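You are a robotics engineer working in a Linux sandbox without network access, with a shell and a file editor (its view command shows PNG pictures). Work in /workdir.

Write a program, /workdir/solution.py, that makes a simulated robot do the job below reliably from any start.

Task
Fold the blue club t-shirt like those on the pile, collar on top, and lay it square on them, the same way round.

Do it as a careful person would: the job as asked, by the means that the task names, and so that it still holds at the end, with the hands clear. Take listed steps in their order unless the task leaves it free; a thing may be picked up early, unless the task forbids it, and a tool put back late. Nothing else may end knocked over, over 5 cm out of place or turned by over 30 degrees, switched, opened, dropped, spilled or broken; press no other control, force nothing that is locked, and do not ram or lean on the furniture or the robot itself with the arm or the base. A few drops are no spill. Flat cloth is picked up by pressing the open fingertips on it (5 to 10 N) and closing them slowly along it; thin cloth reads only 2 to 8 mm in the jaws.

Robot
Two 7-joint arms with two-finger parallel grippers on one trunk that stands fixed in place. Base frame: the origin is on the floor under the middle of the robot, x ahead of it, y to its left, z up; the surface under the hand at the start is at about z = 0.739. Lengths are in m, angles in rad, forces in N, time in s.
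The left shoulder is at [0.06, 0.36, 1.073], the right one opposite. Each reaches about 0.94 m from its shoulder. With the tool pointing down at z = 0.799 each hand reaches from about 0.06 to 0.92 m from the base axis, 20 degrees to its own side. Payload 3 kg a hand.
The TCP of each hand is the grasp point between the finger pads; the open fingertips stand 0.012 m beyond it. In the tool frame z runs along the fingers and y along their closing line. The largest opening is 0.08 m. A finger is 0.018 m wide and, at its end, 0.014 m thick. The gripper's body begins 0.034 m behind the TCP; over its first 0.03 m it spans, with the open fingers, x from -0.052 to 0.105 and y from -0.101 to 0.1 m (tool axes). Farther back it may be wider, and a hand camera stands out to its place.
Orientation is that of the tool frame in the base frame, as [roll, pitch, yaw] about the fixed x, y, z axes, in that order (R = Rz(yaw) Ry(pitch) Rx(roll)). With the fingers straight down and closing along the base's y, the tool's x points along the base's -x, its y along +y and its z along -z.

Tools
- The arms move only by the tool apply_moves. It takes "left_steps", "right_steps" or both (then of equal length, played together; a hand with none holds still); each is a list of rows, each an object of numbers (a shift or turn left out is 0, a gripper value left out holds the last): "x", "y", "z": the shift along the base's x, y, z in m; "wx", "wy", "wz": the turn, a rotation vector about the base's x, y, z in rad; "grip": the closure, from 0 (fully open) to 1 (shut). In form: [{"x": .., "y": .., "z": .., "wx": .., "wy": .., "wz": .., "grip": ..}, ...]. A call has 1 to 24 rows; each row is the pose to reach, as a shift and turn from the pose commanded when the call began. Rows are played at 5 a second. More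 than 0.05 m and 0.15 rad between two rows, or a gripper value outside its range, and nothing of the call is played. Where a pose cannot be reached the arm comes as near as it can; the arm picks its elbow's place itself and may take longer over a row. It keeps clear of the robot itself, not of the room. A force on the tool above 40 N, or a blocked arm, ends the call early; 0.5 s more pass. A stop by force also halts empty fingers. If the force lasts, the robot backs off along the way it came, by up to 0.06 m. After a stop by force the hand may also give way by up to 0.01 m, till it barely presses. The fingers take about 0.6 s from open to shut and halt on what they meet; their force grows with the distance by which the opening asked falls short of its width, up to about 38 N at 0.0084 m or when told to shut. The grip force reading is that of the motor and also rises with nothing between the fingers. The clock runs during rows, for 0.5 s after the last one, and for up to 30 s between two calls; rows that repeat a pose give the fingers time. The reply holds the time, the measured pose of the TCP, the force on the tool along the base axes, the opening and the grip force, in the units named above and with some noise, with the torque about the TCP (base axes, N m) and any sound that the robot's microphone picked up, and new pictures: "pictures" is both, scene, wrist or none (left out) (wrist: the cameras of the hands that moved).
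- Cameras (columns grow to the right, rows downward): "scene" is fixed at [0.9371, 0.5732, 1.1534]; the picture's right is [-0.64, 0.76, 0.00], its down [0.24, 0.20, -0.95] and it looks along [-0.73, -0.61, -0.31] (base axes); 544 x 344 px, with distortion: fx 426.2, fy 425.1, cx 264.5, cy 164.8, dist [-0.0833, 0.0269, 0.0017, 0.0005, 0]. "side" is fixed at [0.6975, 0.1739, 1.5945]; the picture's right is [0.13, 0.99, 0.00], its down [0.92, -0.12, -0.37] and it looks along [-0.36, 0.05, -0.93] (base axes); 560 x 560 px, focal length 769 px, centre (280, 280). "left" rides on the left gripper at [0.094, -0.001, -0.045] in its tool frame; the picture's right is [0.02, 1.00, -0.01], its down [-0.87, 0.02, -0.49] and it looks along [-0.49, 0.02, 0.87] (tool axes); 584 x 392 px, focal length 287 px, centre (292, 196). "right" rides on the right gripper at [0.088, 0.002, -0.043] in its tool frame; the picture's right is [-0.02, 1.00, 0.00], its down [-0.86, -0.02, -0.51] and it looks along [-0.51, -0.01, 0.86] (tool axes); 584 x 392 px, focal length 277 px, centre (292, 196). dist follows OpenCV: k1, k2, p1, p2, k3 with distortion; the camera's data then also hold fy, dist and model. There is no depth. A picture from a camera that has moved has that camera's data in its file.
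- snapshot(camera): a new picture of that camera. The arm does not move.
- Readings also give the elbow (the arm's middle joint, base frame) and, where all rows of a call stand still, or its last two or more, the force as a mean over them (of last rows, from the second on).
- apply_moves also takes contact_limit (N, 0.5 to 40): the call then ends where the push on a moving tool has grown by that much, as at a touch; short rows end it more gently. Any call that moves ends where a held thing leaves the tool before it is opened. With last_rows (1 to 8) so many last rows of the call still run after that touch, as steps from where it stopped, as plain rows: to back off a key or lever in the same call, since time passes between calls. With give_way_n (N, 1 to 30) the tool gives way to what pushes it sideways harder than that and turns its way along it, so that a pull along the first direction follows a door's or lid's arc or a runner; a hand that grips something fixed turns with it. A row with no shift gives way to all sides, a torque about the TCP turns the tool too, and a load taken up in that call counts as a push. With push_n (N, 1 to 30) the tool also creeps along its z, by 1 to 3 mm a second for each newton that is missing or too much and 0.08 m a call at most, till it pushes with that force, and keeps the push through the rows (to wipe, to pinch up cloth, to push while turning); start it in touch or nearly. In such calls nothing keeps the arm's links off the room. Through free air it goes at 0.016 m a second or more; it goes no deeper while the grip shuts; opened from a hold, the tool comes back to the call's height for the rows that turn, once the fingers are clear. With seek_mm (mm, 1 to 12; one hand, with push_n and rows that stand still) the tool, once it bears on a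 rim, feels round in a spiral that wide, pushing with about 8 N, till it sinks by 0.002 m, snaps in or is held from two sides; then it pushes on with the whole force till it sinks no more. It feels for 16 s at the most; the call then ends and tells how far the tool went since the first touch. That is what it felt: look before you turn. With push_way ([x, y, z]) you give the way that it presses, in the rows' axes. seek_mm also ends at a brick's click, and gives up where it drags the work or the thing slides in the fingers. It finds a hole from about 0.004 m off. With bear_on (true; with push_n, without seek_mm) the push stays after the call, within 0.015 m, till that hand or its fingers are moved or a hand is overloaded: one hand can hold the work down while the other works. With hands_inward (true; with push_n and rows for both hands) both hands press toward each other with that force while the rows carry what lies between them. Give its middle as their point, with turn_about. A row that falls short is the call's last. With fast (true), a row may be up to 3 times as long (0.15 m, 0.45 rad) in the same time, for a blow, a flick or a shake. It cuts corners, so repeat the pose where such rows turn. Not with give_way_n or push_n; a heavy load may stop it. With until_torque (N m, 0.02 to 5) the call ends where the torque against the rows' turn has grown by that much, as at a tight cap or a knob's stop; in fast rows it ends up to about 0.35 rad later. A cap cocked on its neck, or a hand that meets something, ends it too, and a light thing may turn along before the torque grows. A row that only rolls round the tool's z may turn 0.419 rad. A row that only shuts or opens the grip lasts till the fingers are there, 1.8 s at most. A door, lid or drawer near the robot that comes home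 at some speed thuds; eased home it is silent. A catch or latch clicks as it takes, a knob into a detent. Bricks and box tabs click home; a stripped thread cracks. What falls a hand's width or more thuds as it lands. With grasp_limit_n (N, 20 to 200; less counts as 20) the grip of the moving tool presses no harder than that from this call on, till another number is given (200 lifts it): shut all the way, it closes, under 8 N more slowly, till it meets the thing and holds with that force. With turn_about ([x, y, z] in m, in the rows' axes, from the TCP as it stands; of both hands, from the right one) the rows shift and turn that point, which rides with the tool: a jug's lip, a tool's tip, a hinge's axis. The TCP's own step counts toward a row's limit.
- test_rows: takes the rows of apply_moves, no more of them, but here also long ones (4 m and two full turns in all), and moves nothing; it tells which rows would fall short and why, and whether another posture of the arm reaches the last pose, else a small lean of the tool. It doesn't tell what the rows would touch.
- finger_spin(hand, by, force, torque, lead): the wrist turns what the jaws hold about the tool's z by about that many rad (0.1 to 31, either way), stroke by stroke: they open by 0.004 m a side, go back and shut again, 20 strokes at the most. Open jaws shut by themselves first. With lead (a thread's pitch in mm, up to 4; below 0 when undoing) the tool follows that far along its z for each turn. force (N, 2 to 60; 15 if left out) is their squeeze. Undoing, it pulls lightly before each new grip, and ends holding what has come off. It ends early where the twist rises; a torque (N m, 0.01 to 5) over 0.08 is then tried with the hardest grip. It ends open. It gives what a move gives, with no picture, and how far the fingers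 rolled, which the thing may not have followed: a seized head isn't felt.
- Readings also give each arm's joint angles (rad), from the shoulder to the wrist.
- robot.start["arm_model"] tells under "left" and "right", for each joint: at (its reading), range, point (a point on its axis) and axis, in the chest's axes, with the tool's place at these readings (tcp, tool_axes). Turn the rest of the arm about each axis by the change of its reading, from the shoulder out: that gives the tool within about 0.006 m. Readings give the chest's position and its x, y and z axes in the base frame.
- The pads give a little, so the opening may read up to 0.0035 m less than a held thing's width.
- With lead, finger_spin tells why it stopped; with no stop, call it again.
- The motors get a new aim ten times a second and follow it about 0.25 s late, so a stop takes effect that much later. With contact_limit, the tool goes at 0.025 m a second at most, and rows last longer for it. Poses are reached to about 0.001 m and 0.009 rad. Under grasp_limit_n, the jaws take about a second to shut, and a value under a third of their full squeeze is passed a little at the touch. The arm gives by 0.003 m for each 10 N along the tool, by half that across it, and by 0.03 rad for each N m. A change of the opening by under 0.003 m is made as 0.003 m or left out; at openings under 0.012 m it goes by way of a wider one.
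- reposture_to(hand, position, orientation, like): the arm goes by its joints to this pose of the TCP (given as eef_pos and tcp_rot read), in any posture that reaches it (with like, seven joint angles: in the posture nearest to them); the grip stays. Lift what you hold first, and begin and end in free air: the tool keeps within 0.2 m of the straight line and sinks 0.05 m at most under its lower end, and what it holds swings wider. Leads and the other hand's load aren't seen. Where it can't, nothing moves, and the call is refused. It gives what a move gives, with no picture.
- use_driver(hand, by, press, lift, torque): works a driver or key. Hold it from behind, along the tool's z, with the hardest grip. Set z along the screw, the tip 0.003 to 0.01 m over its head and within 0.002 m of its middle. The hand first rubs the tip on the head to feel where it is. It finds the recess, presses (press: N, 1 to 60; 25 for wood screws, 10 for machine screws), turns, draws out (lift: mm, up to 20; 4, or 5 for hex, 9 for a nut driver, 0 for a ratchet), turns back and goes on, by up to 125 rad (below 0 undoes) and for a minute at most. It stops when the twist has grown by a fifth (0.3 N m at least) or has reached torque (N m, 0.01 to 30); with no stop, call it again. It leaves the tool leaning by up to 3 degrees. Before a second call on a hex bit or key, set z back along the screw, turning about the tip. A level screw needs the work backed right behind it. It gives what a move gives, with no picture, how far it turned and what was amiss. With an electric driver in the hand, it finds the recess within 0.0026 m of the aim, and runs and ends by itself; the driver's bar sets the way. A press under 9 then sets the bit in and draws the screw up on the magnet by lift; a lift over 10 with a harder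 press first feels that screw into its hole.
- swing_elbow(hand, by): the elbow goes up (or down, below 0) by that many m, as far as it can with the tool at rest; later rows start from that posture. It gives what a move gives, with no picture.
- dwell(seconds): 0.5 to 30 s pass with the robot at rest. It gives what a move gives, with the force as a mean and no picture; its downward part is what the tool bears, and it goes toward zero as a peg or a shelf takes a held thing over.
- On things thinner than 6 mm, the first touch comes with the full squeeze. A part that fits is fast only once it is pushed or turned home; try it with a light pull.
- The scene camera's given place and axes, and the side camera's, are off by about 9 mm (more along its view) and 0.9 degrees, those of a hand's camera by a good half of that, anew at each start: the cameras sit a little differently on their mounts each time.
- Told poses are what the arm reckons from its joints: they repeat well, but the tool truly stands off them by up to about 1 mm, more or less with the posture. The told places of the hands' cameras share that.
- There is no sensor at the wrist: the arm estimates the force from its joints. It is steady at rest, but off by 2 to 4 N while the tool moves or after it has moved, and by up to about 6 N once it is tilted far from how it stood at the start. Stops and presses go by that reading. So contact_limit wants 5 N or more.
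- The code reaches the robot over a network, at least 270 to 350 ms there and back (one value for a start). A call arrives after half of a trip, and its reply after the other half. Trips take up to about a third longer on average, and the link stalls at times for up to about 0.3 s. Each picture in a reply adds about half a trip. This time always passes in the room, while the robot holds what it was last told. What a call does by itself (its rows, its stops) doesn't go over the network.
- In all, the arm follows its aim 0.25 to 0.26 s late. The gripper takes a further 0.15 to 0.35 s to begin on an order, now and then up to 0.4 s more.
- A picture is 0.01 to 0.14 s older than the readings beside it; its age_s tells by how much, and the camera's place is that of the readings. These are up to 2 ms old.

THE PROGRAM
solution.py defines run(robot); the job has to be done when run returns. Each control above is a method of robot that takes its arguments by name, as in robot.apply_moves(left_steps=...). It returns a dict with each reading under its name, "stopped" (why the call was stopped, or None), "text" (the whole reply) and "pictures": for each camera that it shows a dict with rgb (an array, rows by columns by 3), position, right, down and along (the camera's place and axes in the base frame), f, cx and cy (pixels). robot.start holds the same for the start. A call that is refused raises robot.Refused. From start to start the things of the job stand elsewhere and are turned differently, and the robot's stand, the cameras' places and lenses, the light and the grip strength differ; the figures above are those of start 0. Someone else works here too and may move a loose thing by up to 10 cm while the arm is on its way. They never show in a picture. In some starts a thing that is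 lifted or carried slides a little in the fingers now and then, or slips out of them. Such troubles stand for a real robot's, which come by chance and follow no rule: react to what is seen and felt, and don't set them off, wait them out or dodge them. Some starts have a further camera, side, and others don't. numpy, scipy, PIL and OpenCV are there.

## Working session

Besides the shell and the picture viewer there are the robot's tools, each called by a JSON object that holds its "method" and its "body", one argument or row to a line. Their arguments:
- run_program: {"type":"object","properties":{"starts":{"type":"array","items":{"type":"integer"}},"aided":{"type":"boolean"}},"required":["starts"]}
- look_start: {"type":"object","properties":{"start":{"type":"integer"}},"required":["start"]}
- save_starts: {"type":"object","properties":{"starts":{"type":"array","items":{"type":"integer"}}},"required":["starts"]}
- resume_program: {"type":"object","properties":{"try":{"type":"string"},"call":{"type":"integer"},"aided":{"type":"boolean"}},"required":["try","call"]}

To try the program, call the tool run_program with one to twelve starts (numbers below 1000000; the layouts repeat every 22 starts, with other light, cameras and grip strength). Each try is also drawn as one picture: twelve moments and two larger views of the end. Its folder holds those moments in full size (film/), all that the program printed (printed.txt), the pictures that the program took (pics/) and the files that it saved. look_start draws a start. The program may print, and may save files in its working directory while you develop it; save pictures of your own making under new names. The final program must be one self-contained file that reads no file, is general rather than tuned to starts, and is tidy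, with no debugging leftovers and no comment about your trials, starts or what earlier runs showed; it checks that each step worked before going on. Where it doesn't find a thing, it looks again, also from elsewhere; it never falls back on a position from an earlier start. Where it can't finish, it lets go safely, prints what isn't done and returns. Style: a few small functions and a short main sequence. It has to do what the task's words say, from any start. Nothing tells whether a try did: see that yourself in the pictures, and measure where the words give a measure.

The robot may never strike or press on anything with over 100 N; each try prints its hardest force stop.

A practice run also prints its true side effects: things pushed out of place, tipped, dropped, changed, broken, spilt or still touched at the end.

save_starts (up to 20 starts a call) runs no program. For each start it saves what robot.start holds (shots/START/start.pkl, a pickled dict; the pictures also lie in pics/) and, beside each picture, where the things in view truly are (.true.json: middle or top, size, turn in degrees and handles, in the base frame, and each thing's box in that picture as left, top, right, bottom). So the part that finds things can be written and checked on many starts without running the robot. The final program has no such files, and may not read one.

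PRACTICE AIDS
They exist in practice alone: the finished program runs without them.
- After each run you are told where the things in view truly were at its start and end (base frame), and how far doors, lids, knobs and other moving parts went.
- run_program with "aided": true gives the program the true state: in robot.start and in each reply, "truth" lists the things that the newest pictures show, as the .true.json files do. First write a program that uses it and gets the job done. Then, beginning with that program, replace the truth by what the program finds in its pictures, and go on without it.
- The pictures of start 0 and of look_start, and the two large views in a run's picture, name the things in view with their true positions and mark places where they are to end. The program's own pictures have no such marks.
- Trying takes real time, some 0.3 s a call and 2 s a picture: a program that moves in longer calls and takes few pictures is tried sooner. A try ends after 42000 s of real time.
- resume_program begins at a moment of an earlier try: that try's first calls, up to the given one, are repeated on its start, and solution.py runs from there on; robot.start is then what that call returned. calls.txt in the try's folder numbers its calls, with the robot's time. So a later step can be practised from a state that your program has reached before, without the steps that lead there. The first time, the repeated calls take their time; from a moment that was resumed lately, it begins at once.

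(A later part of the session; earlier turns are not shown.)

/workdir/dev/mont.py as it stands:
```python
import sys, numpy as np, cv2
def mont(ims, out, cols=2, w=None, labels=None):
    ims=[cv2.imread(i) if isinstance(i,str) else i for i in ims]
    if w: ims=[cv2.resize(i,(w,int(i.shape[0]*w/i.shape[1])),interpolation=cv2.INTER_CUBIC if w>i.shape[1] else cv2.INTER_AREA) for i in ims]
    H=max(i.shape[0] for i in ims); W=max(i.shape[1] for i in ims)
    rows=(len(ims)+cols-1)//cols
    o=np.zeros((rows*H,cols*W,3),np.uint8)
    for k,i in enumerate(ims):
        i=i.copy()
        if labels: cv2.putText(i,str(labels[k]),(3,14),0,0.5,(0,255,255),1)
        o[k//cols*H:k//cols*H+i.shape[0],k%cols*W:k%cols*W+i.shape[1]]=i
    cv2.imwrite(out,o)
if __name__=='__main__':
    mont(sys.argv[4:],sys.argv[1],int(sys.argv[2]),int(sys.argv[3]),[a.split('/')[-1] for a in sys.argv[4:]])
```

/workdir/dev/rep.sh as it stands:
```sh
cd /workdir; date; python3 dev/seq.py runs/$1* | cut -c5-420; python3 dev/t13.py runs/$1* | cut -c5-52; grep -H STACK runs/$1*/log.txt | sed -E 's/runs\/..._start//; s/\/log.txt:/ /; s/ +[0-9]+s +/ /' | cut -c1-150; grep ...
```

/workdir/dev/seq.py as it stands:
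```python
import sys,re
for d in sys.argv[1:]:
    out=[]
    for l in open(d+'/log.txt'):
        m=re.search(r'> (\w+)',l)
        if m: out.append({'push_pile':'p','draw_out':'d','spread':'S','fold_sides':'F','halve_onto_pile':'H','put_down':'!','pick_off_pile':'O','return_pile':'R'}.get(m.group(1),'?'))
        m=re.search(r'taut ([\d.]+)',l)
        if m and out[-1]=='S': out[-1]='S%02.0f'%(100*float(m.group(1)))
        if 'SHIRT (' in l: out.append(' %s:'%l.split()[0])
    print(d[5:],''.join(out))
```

{"method": "run_program", "body": {
  "starts": [50,55,34,23,26,42,44,45,46,51,52,53],
  "aided": true
}}

```text
start 50: the program ran to its end; ended at 669 s after 252 calls; force stops 0; side effects: none; picture: runs/047_start50/film.png
truly, at the start (base frame, m): blue club t-shirt middle [0.717, -0.054, 0.767], its own corners (two of the hem, then the upper outer ends) [[0.651, -0.007, 0.739], [0.696, -0.077, 0.742], [0.675, -0.129, 0.739], [0.697, 0.049, 0.739]], the middle of its top edge [0.801, -0.112, 0.747], 18% lying open; folded club t-shirt middle [0.68, -0.378, 0.769], turned -79.0 degrees; folded club t-shirt middle [0.692, -0.383, 0.748], turned -82.0 degrees
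truly, at the end (base frame, m): blue club t-shirt middle [0.681, -0.388, 0.794], its own corners (two of the hem, then the upper outer ends) [[0.778, -0.317, 0.786], [0.755, -0.416, 0.78], [0.797, -0.408, 0.782], [0.733, -0.408, 0.804]], the middle of its top edge [0.782, -0.347, 0.785], 28% lying open; folded club t-shirt middle [0.675, -0.377, 0.769], turned -84.0 degrees

start 55: the program ran to its end; ended at 530 s after 195 calls; force stops 0; side effects: none; picture: runs/047_start55/film.png
truly, at the start (base frame, m): blue club t-shirt middle [0.797, -0.056, 0.775], its own corners (two of the hem, then the upper outer ends) [[0.733, -0.006, 0.747], [0.775, -0.078, 0.75], [0.752, -0.13, 0.746], [0.781, 0.048, 0.746]], the middle of its top edge [0.878, -0.118, 0.754], 18% lying open; folded club t-shirt middle [0.616, -0.332, 0.776], turned -80.0 degrees; folded club t-shirt middle [0.629, -0.336, 0.755], turned -82.0 degrees
truly, at the end (base frame, m): blue club t-shirt middle [0.614, -0.336, 0.803], its own corners (two of the hem, then the upper outer ends) [[0.726, -0.289, 0.791], [0.703, -0.376, 0.791], [0.655, -0.325, 0.791], [0.683, -0.368, 0.814]], the middle of its top edge [0.732, -0.334, 0.787], 27% lying open; folded club t-shirt middle [0.614, -0.333, 0.776], turned -87.0 degrees; folded club t-shirt middle [0.63, -0.33, 0.755], turned -88.0 degrees

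start 34: the program ran to its end; ended at 640 s after 237 calls; force stops 0; side effects: none; picture: runs/047_start34/film.png
truly, at the start (base frame, m): blue club t-shirt middle [0.795, 0.069, 0.77], its own corners (two of the hem, then the upper outer ends) [[0.735, 0.122, 0.742], [0.772, 0.048, 0.745], [0.746, -0.002, 0.741], [0.786, 0.174, 0.741]], the middle of its top edge [0.873, 0.003, 0.749], 18% lying open; folded club t-shirt middle [0.834, -0.391, 0.771], turned -67.0 degrees; folded club t-shirt middle [0.847, -0.394, 0.75], turned -70.0 degrees
truly, at the end (base frame, m): blue club t-shirt middle [0.826, -0.392, 0.797], its own corners (two of the hem, then the upper outer ends) [[0.912, -0.307, 0.802], [0.915, -0.389, 0.797], [0.877, -0.381, 0.788], [0.889, -0.398, 0.81]], the middle of its top edge [0.938, -0.36, 0.785], 27% lying open

start 23: the program ran to its end; ended at 592 s after 223 calls; force stops 0; side effects: none; picture: runs/047_start23/film.png
truly, at the start (base frame, m): blue club t-shirt middle [0.729, 0.006, 0.778], its own corners (two of the hem, then the upper outer ends) [[0.67, 0.061, 0.75], [0.705, -0.014, 0.753], [0.677, -0.063, 0.75], [0.722, 0.111, 0.75]], the middle of its top edge [0.804, -0.062, 0.758], 18% lying open; folded club t-shirt middle [0.645, -0.421, 0.78], turned -86.0 degrees; folded club t-shirt middle [0.658, -0.422, 0.759], turned -88.0 degrees
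truly, at the end (base frame, m): blue club t-shirt middle [0.644, -0.425, 0.803], its own corners (two of the hem, then the upper outer ends) [[0.743, -0.38, 0.796], [0.743, -0.497, 0.795], [0.721, -0.421, 0.798], [0.691, -0.443, 0.815]], the middle of its top edge [0.762, -0.422, 0.79], 30% lying open; folded club t-shirt middle [0.643, -0.416, 0.78], turned -88.0 degrees; folded club t-shirt middle [0.657, -0.416, 0.759], turned -91.0 degrees

start 26: the program ran to its end; ended at 1201 s after 431 calls; force stops 0; side effects: club pile was pushed out of place; picture: runs/047_start26/film.png
truly, at the start (base frame, m): blue club t-shirt middle [0.557, 0.055, 0.762], its own corners (two of the hem, then the upper outer ends) [[0.478, 0.07, 0.734], [0.548, 0.026, 0.737], [0.551, -0.031, 0.733], [0.495, 0.14, 0.733]], the middle of its top edge [0.657, 0.038, 0.741], 18% lying open; folded club t-shirt middle [0.412, -0.363, 0.763], turned -88.0 degrees; folded club t-shirt middle [0.426, -0.364, 0.743], turned -91.0 degrees
truly, at the end (base frame, m): blue club t-shirt middle [0.662, -0.006, 0.737], its own corners (two of the hem, then the upper outer ends) [[0.787, -0.202, 0.752], [0.619, -0.249, 0.734], [0.428, -0.012, 0.733], [0.859, 0.196, 0.74]], the middle of its top edge [0.571, 0.187, 0.735], 83% lying open; folded club t-shirt middle [0.584, -0.485, 0.763], turned -107.0 degrees; folded club t-shirt middle [0.585, -0.498, 0.743], turned -110.0 degrees

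start 42: the program ran to its end; ended at 1167 s after 418 calls; force stops 0; side effects: club pile was pushed out of place; picture: runs/047_start42/film.png
truly, at the start (base frame, m): blue club t-shirt middle [0.642, -0.082, 0.762], its own corners (two of the hem, then the upper outer ends) [[0.586, -0.024, 0.734], [0.618, -0.101, 0.737], [0.588, -0.149, 0.733], [0.64, 0.023, 0.733]], the middle of its top edge [0.715, -0.153, 0.741], 18% lying open; folded club t-shirt middle [0.424, -0.463, 0.763], turned -112.0 degrees
truly, at the end (base frame, m): blue club t-shirt middle [0.814, -0.272, 0.748], its own corners (two of the hem, then the upper outer ends) [[0.734, -0.09, 0.753], [0.68, -0.089, 0.734], [0.916, -0.239, 0.733], [0.775, -0.303, 0.755]], the middle of its top edge [0.861, -0.38, 0.758], 41% lying open; folded club t-shirt middle [0.605, -0.498, 0.763], turned -105.0 degrees; folded club t-shirt middle [0.606, -0.504, 0.742], turned -109.0 degrees

start 44: the program ran to its end; ended at 1117 s after 391 calls; force stops 0; side effects: club pile was pushed out of place; picture: runs/047_start44/film.png
truly, at the start (base frame, m): blue club t-shirt middle [0.612, -0.123, 0.771], its own corners (two of the hem, then the upper outer ends) [[0.537, -0.151, 0.743], [0.62, -0.153, 0.746], [0.652, -0.199, 0.743], [0.515, -0.082, 0.743]], the middle of its top edge [0.707, -0.085, 0.751], 18% lying open; folded club t-shirt middle [0.739, -0.409, 0.773], turned -92.0 degrees; folded club t-shirt middle [0.75, -0.421, 0.752], turned -94.0 degrees
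truly, at the end (base frame, m): blue club t-shirt middle [0.627, -0.146, 0.761], its own corners (two of the hem, then the upper outer ends) [[0.691, -0.071, 0.772], [0.68, 0.087, 0.743], [0.701, -0.032, 0.747], [0.544, -0.415, 0.744]], the middle of its top edge [0.623, -0.179, 0.75], 36% lying open; folded club t-shirt middle [0.745, -0.491, 0.773], turned -93.0 degrees; folded club t-shirt middle [0.759, -0.498, 0.752], turned -94.0 degrees

start 45: the program ran to its end; ended at 1196 s after 455 calls; force stops 0; side effects: club pile was pushed out of place; picture: runs/047_start45/film.png
truly, at the start (base frame, m): blue club t-shirt middle [0.65, -0.131, 0.77], its own corners (two of the hem, then the upper outer ends) [[0.591, -0.076, 0.741], [0.626, -0.151, 0.744], [0.599, -0.201, 0.741], [0.643, -0.026, 0.741]], the middle of its top edge [0.725, -0.199, 0.749], 18% lying open; folded club t-shirt middle [0.566, -0.558, 0.771], turned -86.0 degrees; folded club t-shirt middle [0.58, -0.559, 0.75], turned -88.0 degrees
truly, at the end (base frame, m): blue club t-shirt middle [0.637, -0.225, 0.795], its own corners (two of the hem, then the upper outer ends) [[0.714, -0.112, 0.8], [0.762, -0.305, 0.786], [0.673, -0.199, 0.789], [0.699, -0.237, 0.798]], the middle of its top edge [0.742, -0.202, 0.797], 27% lying open

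start 46: the program ran to its end; ended at 1204 s after 465 calls; force stops 0; side effects: club pile was pushed out of place; picture: runs/047_start46/film.png
truly, at the start (base frame, m): blue club t-shirt middle [0.585, -0.031, 0.763], its own corners (two of the hem, then the upper outer ends) [[0.505, -0.024, 0.735], [0.579, -0.061, 0.738], [0.587, -0.117, 0.734], [0.516, 0.048, 0.734]], the middle of its top edge [0.687, -0.039, 0.742], 17% lying open; folded club t-shirt middle [0.633, -0.423, 0.764], turned -102.0 degrees; folded club t-shirt middle [0.641, -0.431, 0.744], turned -105.0 degrees
truly, at the end (base frame, m): blue club t-shirt middle [0.706, 0.004, 0.739], its own corners (two of the hem, then the upper outer ends) [[0.628, -0.042, 0.735], [0.809, -0.277, 0.738], [0.498, -0.133, 0.741], [0.825, 0.289, 0.736]], the middle of its top edge [0.582, 0.136, 0.735], 65% lying open; folded club t-shirt middle [0.659, -0.49, 0.764], turned -92.0 degrees; folded club t-shirt middle [0.669, -0.502, 0.744], turned -96.0 degrees

start 51: the program ran to its end; ended at 648 s after 231 calls; force stops 0; side effects: none; picture: runs/047_start51/film.png
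truly, at the start (base frame, m): blue club t-shirt middle [0.726, 0.027, 0.774], its own corners (two of the hem, then the upper outer ends) [[0.806, 0.031, 0.745], [0.728, 0.058, 0.748], [0.712, 0.113, 0.745], [0.805, -0.042, 0.745]], the middle of its top edge [0.624, 0.022, 0.753], 18% lying open; folded club t-shirt middle [0.731, 0.36, 0.775], turned 107.0 degrees; folded club t-shirt middle [0.717, 0.358, 0.754], turned 104.0 degrees
truly, at the end (base frame, m): blue club t-shirt middle [0.752, 0.357, 0.799], its own corners (two of the hem, then the upper outer ends) [[0.69, 0.259, 0.79], [0.626, 0.404, 0.794], [0.709, 0.341, 0.797], [0.704, 0.319, 0.792]], the middle of its top edge [0.648, 0.335, 0.791], 28% lying open

start 52: the program ran to its end; ended at 1161 s after 428 calls; force stops 0; side effects: club pile was pushed out of place; picture: runs/047_start52/film.png
truly, at the start (base frame, m): blue club t-shirt middle [0.552, 0.139, 0.762], its own corners (two of the hem, then the upper outer ends) [[0.473, 0.156, 0.734], [0.542, 0.11, 0.737], [0.544, 0.053, 0.733], [0.492, 0.226, 0.733]], the middle of its top edge [0.652, 0.119, 0.741], 18% lying open; folded club t-shirt middle [0.587, -0.272, 0.763], turned -105.0 degrees; folded club t-shirt middle [0.593, -0.277, 0.742], turned -108.0 degrees
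truly, at the end (base frame, m): blue club t-shirt middle [0.608, 0.177, 0.742], its own corners (two of the hem, then the upper outer ends) [[0.433, 0.074, 0.734], [0.464, 0.003, 0.734], [0.667, 0.295, 0.747], [0.727, 0.2, 0.733]], the middle of its top edge [0.781, 0.292, 0.734], 47% lying open; folded club t-shirt middle [0.529, -0.448, 0.763], turned -122.0 degrees; folded club t-shirt middle [0.539, -0.454, 0.742], turned -122.0 degrees

start 53: the program ran to its end; ended at 1209 s after 447 calls; force stops 0; side effects: club pile was pushed out of place; picture: runs/047_start53/film.png
truly, at the start (base frame, m): blue club t-shirt middle [0.497, 0.12, 0.766], its own corners (two of the hem, then the upper outer ends) [[0.436, 0.172, 0.737], [0.475, 0.099, 0.741], [0.45, 0.048, 0.737], [0.485, 0.224, 0.737]], the middle of its top edge [0.576, 0.055, 0.745], 18% lying open; folded club t-shirt middle [0.615, -0.188, 0.767], turned -101.0 degrees; folded club t-shirt middle [0.623, -0.204, 0.746], turned -104.0 degrees
truly, at the end (base frame, m): blue club t-shirt middle [0.628, -0.439, 0.791], its own corners (two of the hem, then the upper outer ends) [[0.716, -0.433, 0.779], [0.716, -0.475, 0.784], [0.675, -0.412, 0.801], [0.735, -0.371, 0.779]], the middle of its top edge [0.761, -0.479, 0.757], 31% lying open; folded club t-shirt middle [0.621, -0.453, 0.767], turned -94.0 degrees; folded club t-shirt middle [0.635, -0.453, 0.746], turned -92.0 degrees
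```

```bash
cd /workdir; sh dev/rep.sh 047; python3 dev/looks.py 6 260 0.17 runs/047*/look*stack*
```

```text
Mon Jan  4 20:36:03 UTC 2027
start23  27:d 43:d 59:d 75:d 91:d 107:S46 128:S31 147:F 168:Hp 183:Rp
start26  28:d 45:d 61:S55 81:S51 102:S31 122:S31 142:F 162:Hpp 187:! 200:Hp 203:pOd 264:d 280:d 296:d 312:d 328:S51 349:S31 369:F 390:S50 411:S41
start34  28:d 44:d 60:S55 82:S50 104:S32 124:S31 143:F 168:Hp! 180:Hpppp 195:Rp
start42  27:d 43:d 59:S55 81:S50 102:S31 121:S31 140:F 161:Hpp 187:pOd 247:d 263:S55 286:S51 307:S31 326:F 347:Hp 362:pOd
start44  27:p 41:d 57:d 73:S34 96:d 112:S55 135:S50 156:S31 175:F 196:Hp 211:pOd 271:d 287:d 303:d 319:d 335:S50 356:S32 379:d
start45  27:d 43:Sd 59:d 75:d 91:d 107:S50 128:S38 149:S42 176:S31 194:F 215:Hpp 241:pOd 301:d 317:S55 344:S51 365:S31 384:S31 404:F 425:Hp 440:
start46  27:d 43:d 59:S51 80:S41 101:S41 129:SS55 160:S51 182:S31 200:S31 219:S31 239:d 255:d 271:S55 294:S35 315:S31 335:F 355:Hp 370:pOd 430:d 446:S55
start50  27:p 41:d 57:d 73:d 89:S55 112:S50 132:S31 151:S31 170:F 195:Hp 210:Rp
start51  27:p 41:d 57:d 73:d 90:S51 112:S32 132:S31 151:F 171:Hp 187:Rpp
start52  28:p 43:d 59:d 76:S55 97:S! 113:S51 135:S31 153:S31 173:F 194:Hpp 219:pOd 279:d 295:d 311:d 327:d 343:S51 367:S42 391:S31 410:F
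start53  28:p 43:d 59:d 75:d 91:d 107:S55 132:S50 154:S31 175:S31 194:F 215:Hp 230:pOd 290:d 306:S55 326:S51 348:S31 368:F 390:Hp 405:p?
start55  28:p 42:d 58:d 74:S51 95:S31 114:F 140:Hpp 155:Rp
51 171 bow  -0  13 span0 0.397 pull  2.9  3.6  2
53 215 bow   0  13 span0 0.378 pull  4.2  3.1  1
52 194 bow   1  14 span0 0.378 pull  5.9  4.3  5
55 140 bow   4   7 span0 0.253 pull  3.1  2.2  1
34 168 bow   5   6 span0 0.274 pull  4.1  5.3  1
23 168 bow   7   1 span0 0.395 pull  5.0  4.2  2
50 195 bow   7  10 span0 0.288 pull  0.7 -0.1  2
44 196 bow   8  13 span0 0.397 pull  2.2  1.6  0
26 162 bow   8   6 span0 0.374 pull  8.6  4.2  1
46 355 bow   9  12 span0 0.396 pull -2.0  2.4 -1
53 390 bow  10  12 span0 0.392 pull  4.5  3.1  2
45 215 bow  11   6 span0 0.399 pull  4.4 -0.6 -0
45 425 bow  11  10 span0 0.346 pull 12.2  6.9  5
42 347 bow  11   1 span0 0.397 pull  1.5  2.2  2
42 161 bow  25   7 span0 0.361 pull  4.5  5.1  2
26 390 bow  29   5 span0 0.363 pull 14.2  6.4  6
23 206 4502w STACK True -0.119 0.123 -0.124 0.108 W [0.190 0.210 0.227 0.229] fill 0.891 [P[(0.022,-0.001) 1]] [0.074]
23 222 4708w STACK True -0.121 0.123 -0.127 0.105 W [0.193 0.213 0.228 0.228] fill 0.896 [P[(0.020,-0.003) -1]] [0.074]
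26 221 4074w STACK False -0.117 0.133 -0.128 0.102 W [0.186 0.201 0.223 0.223] fill 0.857 [P[(0.016,-0.005) -4]] [0.077]
34 220 4597w STACK True -0.126 0.122 -0.103 0.106 W [0.189 0.197 0.206 0.207] fill 0.905 [P[(0.018,-0.003) 3]] [0.078]
34 236 4811w STACK True -0.123 0.125 -0.103 0.105 W [0.187 0.196 0.205 0.206] fill 0.906 [P[(0.023,-0.003) 1]] [0.078]
42 204 4311w STACK False -0.118 0.127 -0.099 0.136 W [0.191 0.212 0.230 0.230] fill 0.847 [P[(0.012,0.001) 9]] [0.077]
42 379 7464w STACK False -0.122 0.125 -0.119 0.120 W [0.190 0.209 0.227 0.239] fill 0.860 [P[(0.016,-0.007) 2]] [0.081]
44 228 4966w STACK False -0.119 0.121 -0.096 0.127 W [0.177 0.200 0.217 0.219] fill 0.860 [P[(0.002,0.008) 4]] [0.091]
45 258 5309w STACK False -0.124 0.121 -0.126 0.111 W [0.189 0.205 0.224 0.237] fill 0.850 [P[(0.013,-0.002) 1]] [0.075]
46 386 7043w STACK False -0.124 0.137 -0.104 0.110 W [0.187 0.201 0.212 0.210] fill 0.881 [P[(0.017,0.001) -3]] [0.086]
50 236 4614w STACK True -0.122 0.128 -0.121 0.106 W [0.183 0.204 0.215 0.227] fill 0.833 [P[(0.027,0.008) 10]] [0.082]
50 251 4796w STACK True -0.125 0.125 -0.122 0.105 W [0.185 0.205 0.216 0.227] fill 0.838 [P[(0.027,0.011) 5]] [0.082]
51 203 4140w STACK True -0.121 0.123 -0.122 0.101 W [0.206 0.210 0.219 0.216] fill 0.912 [P[(0.022,-0.009) -0]] [0.076]
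51 230 4576w STACK True -0.118 0.129 -0.114 0.109 W [0.205 0.209 0.218 0.219] fill 0.911 [P[(0.027,-0.001) 2]] [0.076]
52 235 4322w STACK False -0.119 0.142 -0.108 0.140 W [0.187 0.221 0.241 0.235] fill 0.817 [P[(0.006,-0.012) -3]] [0.084]
53 246 4954w STACK False -0.124 0.136 -0.098 0.127 W [0.195 0.208 0.224 0.215] fill 0.881 [P[(0.006,-0.001) 8]] [0.086]
53 421 7606w STACK False -0.120 0.139 -0.109 0.137 W [0.189 0.212 0.232 0.246] fill 0.832 [P[(0.016,-0.023) -2]] [0.083]
55 179 3682w STACK True -0.121 0.126 -0.101 0.109 W [0.186 0.196 0.206 0.210] fill 0.902 [P[(0.019,0.003) 3]] [0.087]
55 194 3818w STACK True -0.124 0.127 -0.107 0.102 W [0.186 0.196 0.206 0.206] fill 0.907 [P[(0.017,-0.001) -1]] [0.087]
26 192    stopped: stopped in row 5 (left hand): the arm was blocked (arm near the other arm); the commanded pose is now the measu
26 192 Trying again: stopped in row 5 (left hand): the arm was blocked (arm near the other arm); the commanded pose is now the mea
34 173    stopped: stopped in row 7 (right hand): the force on the tool changed by as much as was asked; the commanded pose now li
34 173 Trying again: stopped in row 7 (right hand): the force on the tool changed by as much as was asked; the commanded pose now 
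46 419    stopped: stopped in row 5 (right hand): the held thing left the tool; the commanded pose is now the measured one
52 103    stopped: stopped in row 2 (right hand): the held thing left the tool; the commanded pose is now the measured one
52 105 Trying again: a pinch found no cloth
```

View /workdir/v/m.png

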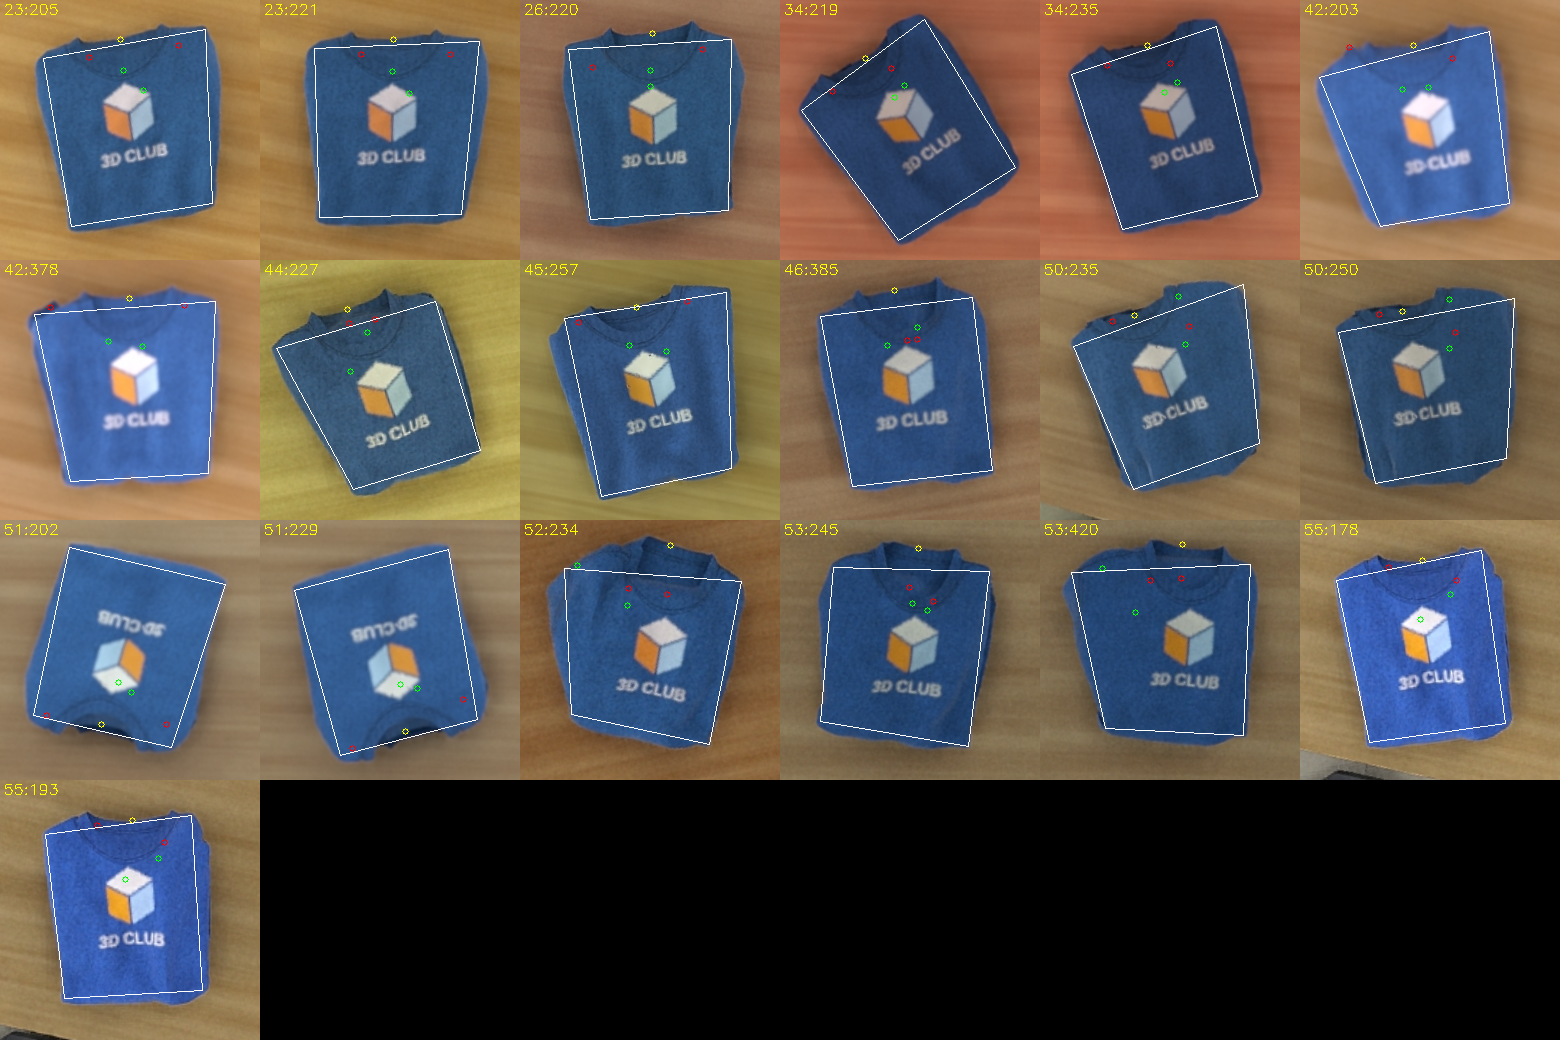

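```bash
cd /workdir; wc -l src/*.py; cat src/d_job.py
```

```text
  399 src/a_rig.py
  279 src/b_see.py
  243 src/c_plan.py
  371 src/d_job.py
 1292 total


# ---------------------------------------------------------------- looking

SURVEY = ((0.46, 0.28, 0.62, 0.0, 0.4), (0.56, 0.2, 0.38, 1.3, 0.1), (0.66, 0.25, 0.62, 3.0, 0.55))


class Scene:
    """The table, the pile and the shirt, as the hands' cameras show them."""

    def __init__(self, arms):
        self.arms = arms
        shots = [(hand, arms.robot.start['pictures'][hand]) for hand in HANDS]
        self.camera_tilt = {hand: np.arccos(arms.rotation(hand).inv().apply(picture['along'])[2])
                            for hand, picture in shots}
        arms.park()
        for x, y, height, yaw, pitch in SURVEY:
            arms.travel({hand: pose(hand, x + 1j * y * SIDE[hand], height, -yaw * SIDE[hand], pitch)
                         for hand in HANDS}, 0.08)
            shots += [(hand, self.snapshot(hand)) for hand in HANDS]
        self.errors, table_z = calibrate(shots)
        wide = [corrected(picture, self.errors[hand]) for hand, picture in shots[2:4] + shots[6:]]
        self.map_table(wide, table_z)
        self.map_table(wide, self.touch_table())
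        self.pile = self.home = self.find_pile([GRID[part].mean() for part in blobs(self.cloth, 0.01)], wide)
        loose = self.cloth & (outside(GRID, self.pile) > 0.06)
        self.shirt_at = GRID[loose].mean() if loose.any() else self.table.spots()[0]

    def snapshot(self, hand):
        return self.arms.robot.snapshot(camera=hand)['pictures'][hand]

    def map_table(self, pictures, table_z):
        self.arms.set_table(table_z)
        views = [top_view(picture, table_z) for picture in pictures]
        self.table = Table(views)
        self.cloth = np.any([self.table.cloth_in(view) for view in views], 0)

    def touch_table(self):
        """The table's height, felt at a bare place."""
        room, bare = Room(self.table), covers(distance_from(self.cloth), SPOTS)
        costs = {hand: room.grasp(hand, SPOTS) + room.near_idle(hand, SPOTS) + over(0.16 - bare, 0.02)
                 + over(0.1 - self.table.from_edges(SPOTS), 0.02) + over(0.6 - abs(SPOTS - SHOULDER[hand]), 0.1)
                 for hand in HANDS}
        hand = min(HANDS, key=lambda h: costs[h].min())
        at = SPOTS[costs[hand].argmin()]
        above = pose(hand, at, CLEAR_HEIGHT, easy_yaw(hand, at))
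        self.arms.park()
        self.arms.travel({hand: above}, 0.04)
        self.arms.move({hand: [above._replace(height=0.03)]}, 0.1)
        self.arms.press([hand], 20)
        return self.arms.position(hand)[2] - FINGERTIP

    def picture_of(self, at, height):
        """A picture from straight above a place, or as nearly so as an arm reaches."""
        hand = min(HANDS, key=lambda h: abs(at - SHOULDER[h]))
        out = at - SHOULDER[hand]
        radius = np.clip(abs(out) - 0.055, 0.36, 0.7)
        pitch = self.camera_tilt[hand] + np.arctan2(abs(out) - 0.055 - radius, height + 0.085)
        eye = pose(hand, SHOULDER[hand] + radius * unit(out), height, np.angle(-out), pitch)
        self.arms.park()
        self.arms.travel({hand: eye}, 0.08)
        return corrected(self.snapshot(hand), self.errors[hand])

    def find_pile(self, guesses, pictures=()):
        """The pile's place, from a picture taken right above it."""
        def found(picture):
            return find_pile(picture, self.table, self.arms.table_z)

        hints = sorted(map(found, pictures), key=lambda hint: -hint[0])
        for at in [pile.at for _, pile in hints[:1] if pile] + guesses + self.table.spots():
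            share, pile = found(self.picture_of(at, 0.4))
            if pile and abs(pile.at - at) > 0.1:
                share, pile = found(self.picture_of(pile.at, 0.4))
            if share > 0.55:
                return pile
        raise Trouble('the pile was not found')

    def follow_pile(self):
        """Look at the pile again. Where somebody else has put it is where it belongs now."""
        share, pile = find_pile(self.picture_of(self.pile.at, 0.4), self.table, self.arms.table_z)
        if share > 0.7:
            if abs(pile.at - self.pile.at) > 0.03:
                self.home = Place(self.home.at + pile.at - self.pile.at, self.home.way * pile.way / self.pile.way)
            self.pile = pile

    def stacked_neatly(self, slack):
        return lies_square(self.picture_of(self.pile.at, 0.5), self.table, self.arms.table_z, self.pile, slack)

    def find_shirt(self):
        """The shirt, or None if it is nowhere beside the pile."""
        for at in [self.shirt_at] + self.table.spots():
            for last in (False, True):
                picture = self.picture_of(at, 0.58)
                view = top_view(picture, self.arms.table_z + 0.008)
                off_pile = np.minimum(outside(GRID, self.pile), outside(
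                    parallax(picture, GRID, self.arms.table_z, self.arms.table_z + PILE_HEIGHT), self.pile))
                parts = blobs(morph(self.table.cloth_in(view) & (off_pile > 0.015), cv2.MORPH_OPEN, 0.01), 0.01)
                if not parts:
                    break
                at = self.shirt_at = GRID[parts[0]].mean()
                if last or not np.isnan(view[morph(parts[0], cv2.MORPH_DILATE, 0.08)]).any():
                    return Shirt(view, parts[0])
        return None

    def astray(self, pile):
        return over(abs(pile.at - self.home.at), 0.01) + over(abs(pile.way - self.home.way), 0.12)

    def room(self):
        return Room(self.table, self.pile)


# ---------------------------------------------------------------- handling

def push_pile(scene, goal_cost, shirt=None):
    """Slide the pile nearer to a goal with two fingertips; False if no push would help."""
    arms = scene.arms
    from_shirt = distance_from(shirt.mask) if shirt else np.ones(GRID.shape)
    for hand, poses, after in plan_pushes(scene.table, scene.pile, goal_cost, from_shirt, not shirt):
        before, *pushing, behind = poses
        above = before._replace(height=CLEAR_HEIGHT)
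        arms.park()
        if arms.can({hand: [above, before, *pushing]}):
            arms.travel({hand: above}, 0.08)
            arms.move({hand: [before._replace(height=0.075)]}, 0.15)
            arms.move({hand: [before]}, 0.05, contact_limit=10)
            try:
                arms.move({hand: pushing}, 0.1, contact_limit=20)
                scene.pile = after
                arms.move({hand: [behind]}, 0.1)
            finally:
                scene.pile = scene.find_pile([after.at])
            return True
    return False


def make_room(scene, shirt):
    """Slide the pile aside if it stands where the shirt has to be spread, and give the shirt as then seen."""
    def cost(pile):
        aside = np.sign(scene.home.at.imag) * pile.at.imag
        return over(0.51 - aside, 0.06) + over(0.55 - pile.at.real, 0.08) + scene.astray(pile) / 1000

    for _ in range(3):
        if abs(scene.pile.at - 0.68) > 0.42 or not push_pile(scene, cost, shirt):
            break
        shirt = shirt and (scene.find_shirt() or shirt)
    return shirt


def draw_out(scene, hand):
    """Let the shirt hang from one hand, lay it down lengthwise and tell where it was let go."""
    end, back = plan_trail(scene.room(), hand, scene.arms.pose[hand].at, 0.56)
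    stations = [(scene.arms.pose[hand].at, 0.4), (end + 0.56 * back, 0.64), (end + 0.53 * back, 0.55), (end, 0.035)]
    scene.shirt_at = end + 0.26 * back
    poses = [pose(hand, at, height, easy_yaw(hand, at)) for at, height in stations]
    scene.arms.move({hand: poses[:2]}, 0.3, 3)
    scene.arms.move({hand: poses[2:]}, 0.28, 2)
    scene.arms.let_go([hand], 0)
    return [end]


def pick_corner(scene, shirt, let_go):
    """Take the shirt by a sharp corner, far from where it was last held; tell by which hand."""
    worth = sum(8 * abs(shirt.ring - at) for at in let_go if len(let_go) == 1) - shirt.angle
    costs = {hand: 0.3 * scene.room().grasp(hand, shirt.grips) + Room.near_idle(hand, shirt.grips) - worth
             + sum(3 * (abs(shirt.grips - at) < 0.02) for at in scene.arms.misses) for hand in HANDS}
    hand = min(HANDS, key=lambda h: costs[h].min() + 0.3 * abs(shirt.grips[costs[h].argmin()] - SHOULDER[h]))
    at = shirt.grips[costs[hand].argmin()]
    scene.arms.park()
    scene.arms.pinch({hand: scene.arms.pinch_pose(hand, at, easy_yaw(hand, at), 0.0)}, 0.05)
    return hand


def pick_off_pile(scene):
    """Take a shirt that lies badly on the pile by a shoulder; tell by which hand."""
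    hand = min(HANDS, key=lambda h: abs(abs(scene.pile.at - SHOULDER[h]) - 0.58))
    at = scene.pile.at + scene.pile.way * (0.06 + 0.055j) * 1j ** len(scene.arms.misses)
    low = scene.arms.pinch_pose(hand, at, easy_yaw(hand, at), 0.0)
    scene.arms.park()
    scene.arms.pinch({hand: low._replace(height=low.height + PILE_HEIGHT + 0.01)}, 0.04)
    return hand


def corner_pairs(scene, shirt, let_go, draws):
    """Pairs of corners to spread the shirt by, best first: the hem's, or others that open it further."""
    def cost(pair):
        grips = shirt.grips[list(pair)]
        armpit = 1 - covers(shirt.mask, np.linspace(*grips)).mean()
        return min(shirt.hem_misfit(pair), 6) + 4 * armpit + min(0.1 * scene.room().either_grasps(*grips), 2)

    def double_area(three):
        a, b, c = shirt.ring[list(three)]
        return abs(((b - a) * (c - a).conjugate()).imag)

    pairs = [pair for pair in shirt.pairs() if shirt.hem_misfit(pair) < (4 if shirt.area > 0.095 else 2)]
    if len(let_go) < 2:
        enough = 0.5 if 0 < draws < 5 else 0.42
        pairs += sorted((pair for pair in shirt.pairs() if shirt.apart(pair) > enough), key=shirt.apart)[-1:]
    elif len(shirt.corners) > 2:
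        three = max(itertools.combinations(shirt.corners, 3), key=double_area)
        pairs += [pair for pair in itertools.combinations(three, 2) if double_area(three) > 0.11
                  and abs(shirt.ring[list(pair), None] - let_go).min(1).max() > 0.13]
    return sorted(pairs, key=cost)


def side_fold_plans(scene):
    return {(hand, side): plan_side_folds(scene.room(), scene.home, hand, side) for hand in HANDS for side in (1, -1)}


def spread(scene, shirt, pair):
    """Hang the shirt by two corners and lay it flat; tell where it was let go, if it could be reached."""
    room, grips = scene.room(), shirt.grips[list(pair)]
    left, right = min((grips, grips[::-1]), key=lambda g: room.grasps(*g))
    hold, senses, strips = Hold(scene.arms, left, right, -0.12), (1, -1), None
    if shirt.hem_misfit(pair) < 4:
        as_it_lies = np.sign(((left - right) / (shirt.middle - hold.middle)).imag)
        senses, strips = (as_it_lies if shirt.face_up else -as_it_lies,), side_fold_plans(scene)
    lay, span = hold.first_possible(plan_lays(room, hold.span, senses, strips)), hold.span
    if not lay:
        return []
    hold.take(0.04)
    hold.go(hold.lifting(lay), 0.3, 3)
    hold.tauten(SHIRT_WIDTH - 0.026 if strips and shirt.area > 0.095 else 0.55, 0.05)
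    if hold.span > span + 0.04:
        lay = hold.first_possible(plan_lays(room, hold.span, (1, -1))) or lay
        hold.go(hold.lifting(lay), 0.3, 3)
    scene.shirt_at = lay.at + 0.17 * lay.back
    hold.lay_down(lay, 0.2)
    return [lay.at + side * lay.line * hold.span / 2 for side in (1, -1)]


def fold_sides(scene, shirt, hem):
    """Fold both sides of the spread shirt under; False if the hands cannot take it where it lies."""
    options = []
    for (hand, side), lays in side_fold_plans(scene).items():
        fold = 1j * side * SIDE_PINCH
        grips = shirt.logo.at + shirt.logo.way * (0.063 + fold), hem.at + hem.way * (0.028 + fold)
        options.append((scene.room().side_grasps(hand, *grips) + lays[0][0], grips[::SIDE[hand]], lays))
    for _, grips, lays in sorted(options, key=lambda option: option[0])[:2]:
        hold = Hold(scene.arms, *grips, 0.0)
        lay = hold.first_possible(lay for _, lay in lays)
        if lay:
            hold.take(0.034)
            hold.go(hold.lifting(lay), 0.22, 3)
            hold.tauten(LOGO_FROM_HEM + 0.056, 0.015)
            scene.shirt_at = lay.at + 0.1 * lay.back
            hold.go(hold.laying(lay._replace(path=SIDES_OUT)), 0.15, 1)
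            hold.lay_down(lay._replace(path=SIDES_BACK), 0.15)
            return True
    return False


def halve_onto_pile(scene, shirt):
    """Take the strip across its middle, so that it hangs doubled, and lay it on the pile."""
    grips = edge_grips(*shirt.strip(), scene.home)

    def awkward(pile):
        return lay_on_cost(scene.table, pile) + sum(Room(scene.table, pile).near_pile(at, 0.13) for at in grips)

    def cost(pile):
        return awkward(pile) + scene.astray(pile) / 300

    for enough in (3, 6, 9, 12):
        if awkward(scene.pile) > enough:
            push_pile(scene, cost, shirt)
    shirt = scene.find_shirt()
    strip = shirt and shirt.strip()
    lay = lay_on(scene.pile)
    for spare, pitch in itertools.product((0, 0.006, 0.014, 0.024), (-0.2, -0.33)) if strip else []:
        hold, tighter = (Hold(scene.arms, *edge_grips(*strip, scene.home, spare - less), pitch, yaw_play=0.4)
                         for less in (0, 0.007))
        if tighter.first_possible([lay]):
            hold.take(0.05)
            hold.go(hold.lifting(lay), 0.2, 3)
            hold.lay_down(lay, 0.15)
            return True
    return False


def put_down(scene):
    """After a step that failed: lay down what a hand still holds, and tell where it was let go."""
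    arms = scene.arms
    for hand in filter(arms.holds, HANDS):
        with contextlib.suppress(Trouble):
            arms.move({other(hand): [arms.pose[other(hand)]] * 4}, 0.2, opening=0.05)
            arms.travel({other(hand): rest_pose(other(hand))})
            return draw_out(scene, hand)
        with contextlib.suppress(Trouble):
            arms.park()
            return draw_out(scene, hand)
        at = SPOTS[(scene.room().grasp(hand, SPOTS) + over(0.2 - scene.table.from_edges(SPOTS), 0.05)).argmin()]
        with contextlib.suppress(Trouble):
            arms.move({hand: [pose(hand, at, height, easy_yaw(hand, at)) for height in (0.5, 0.08)]}, 0.15)
        arms.let_go([hand], 0)
    return []


def unfold(scene, shirt, let_go, pairs):
    """Bring the shirt one step nearer to lying flat; tell where it was let go."""
    for pair in pairs:
        spread_at = spread(scene, shirt, pair)
        if spread_at:
            return spread_at
    return draw_out(scene, pick_corner(scene, shirt, let_go))


def fold_onto_pile(scene, steps):
    """Look at the shirt and do what brings it on, until it has been laid on the pile."""
    let_go, one_handed, two_handed, troubles = [], 0, 0, 0
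    for _ in steps:
        try:
            scene.follow_pile()
            shirt = scene.find_shirt()
            if not shirt:
                if not troubles:
                    make_room(scene, None)
                let_go = draw_out(scene, pick_off_pile(scene))
                continue
            if shirt.strip() and halve_onto_pile(scene, shirt):
                return
            shirt = make_room(scene, shirt)
            hem = shirt.open_hem()
            one_handed, two_handed = (one_handed + 1, 0) if len(let_go) == 1 else (0, two_handed + 1)
            if hem and fold_sides(scene, shirt, hem):
                let_go, two_handed = [], 0
            else:
                pairs = corner_pairs(scene, shirt, let_go, one_handed) if two_handed < 8 and troubles < 2 else []
                let_go = unfold(scene, shirt, let_go, pairs)
            troubles = 0
        except Trouble as trouble:
            let_go, troubles = put_down(scene) or let_go, troubles + 1
            if troubles > 6:
                raise
            print('Trying again:', trouble)
    raise Trouble('it would not lie flat')


def fold_neatly(scene):
    """Fold the shirt onto the pile, and again if it does not lie square."""
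    steps = iter(range(110))
    for slack in (0.024, 0.025, 0.027, 0.029, 0.031):
        fold_onto_pile(scene, steps)
        if scene.stacked_neatly(slack):
            return
    raise Trouble('it does not lie square')


def return_pile(scene):
    """Slide the pile back to where it stood."""
    for enough in range(5, 17):
        try:
            if scene.astray(scene.pile) < enough or not push_pile(scene, scene.astray):
                break
        except Trouble:
            scene.follow_pile()
    if scene.astray(scene.pile) > 16:
        raise Trouble('no push would take it there')


def run(robot):
    arms = Arms(robot)
    try:
        scene = Scene(arms)
        for step, undone in ((fold_neatly, 'The shirt is not neatly on the pile:'),
                             (return_pile, 'The pile is not back in its place:')):
            try:
                step(scene)
            except Trouble as trouble:
                print(undone, trouble)
        arms.park()
    except Trouble as trouble:
        print('The job is not done:', trouble)
```

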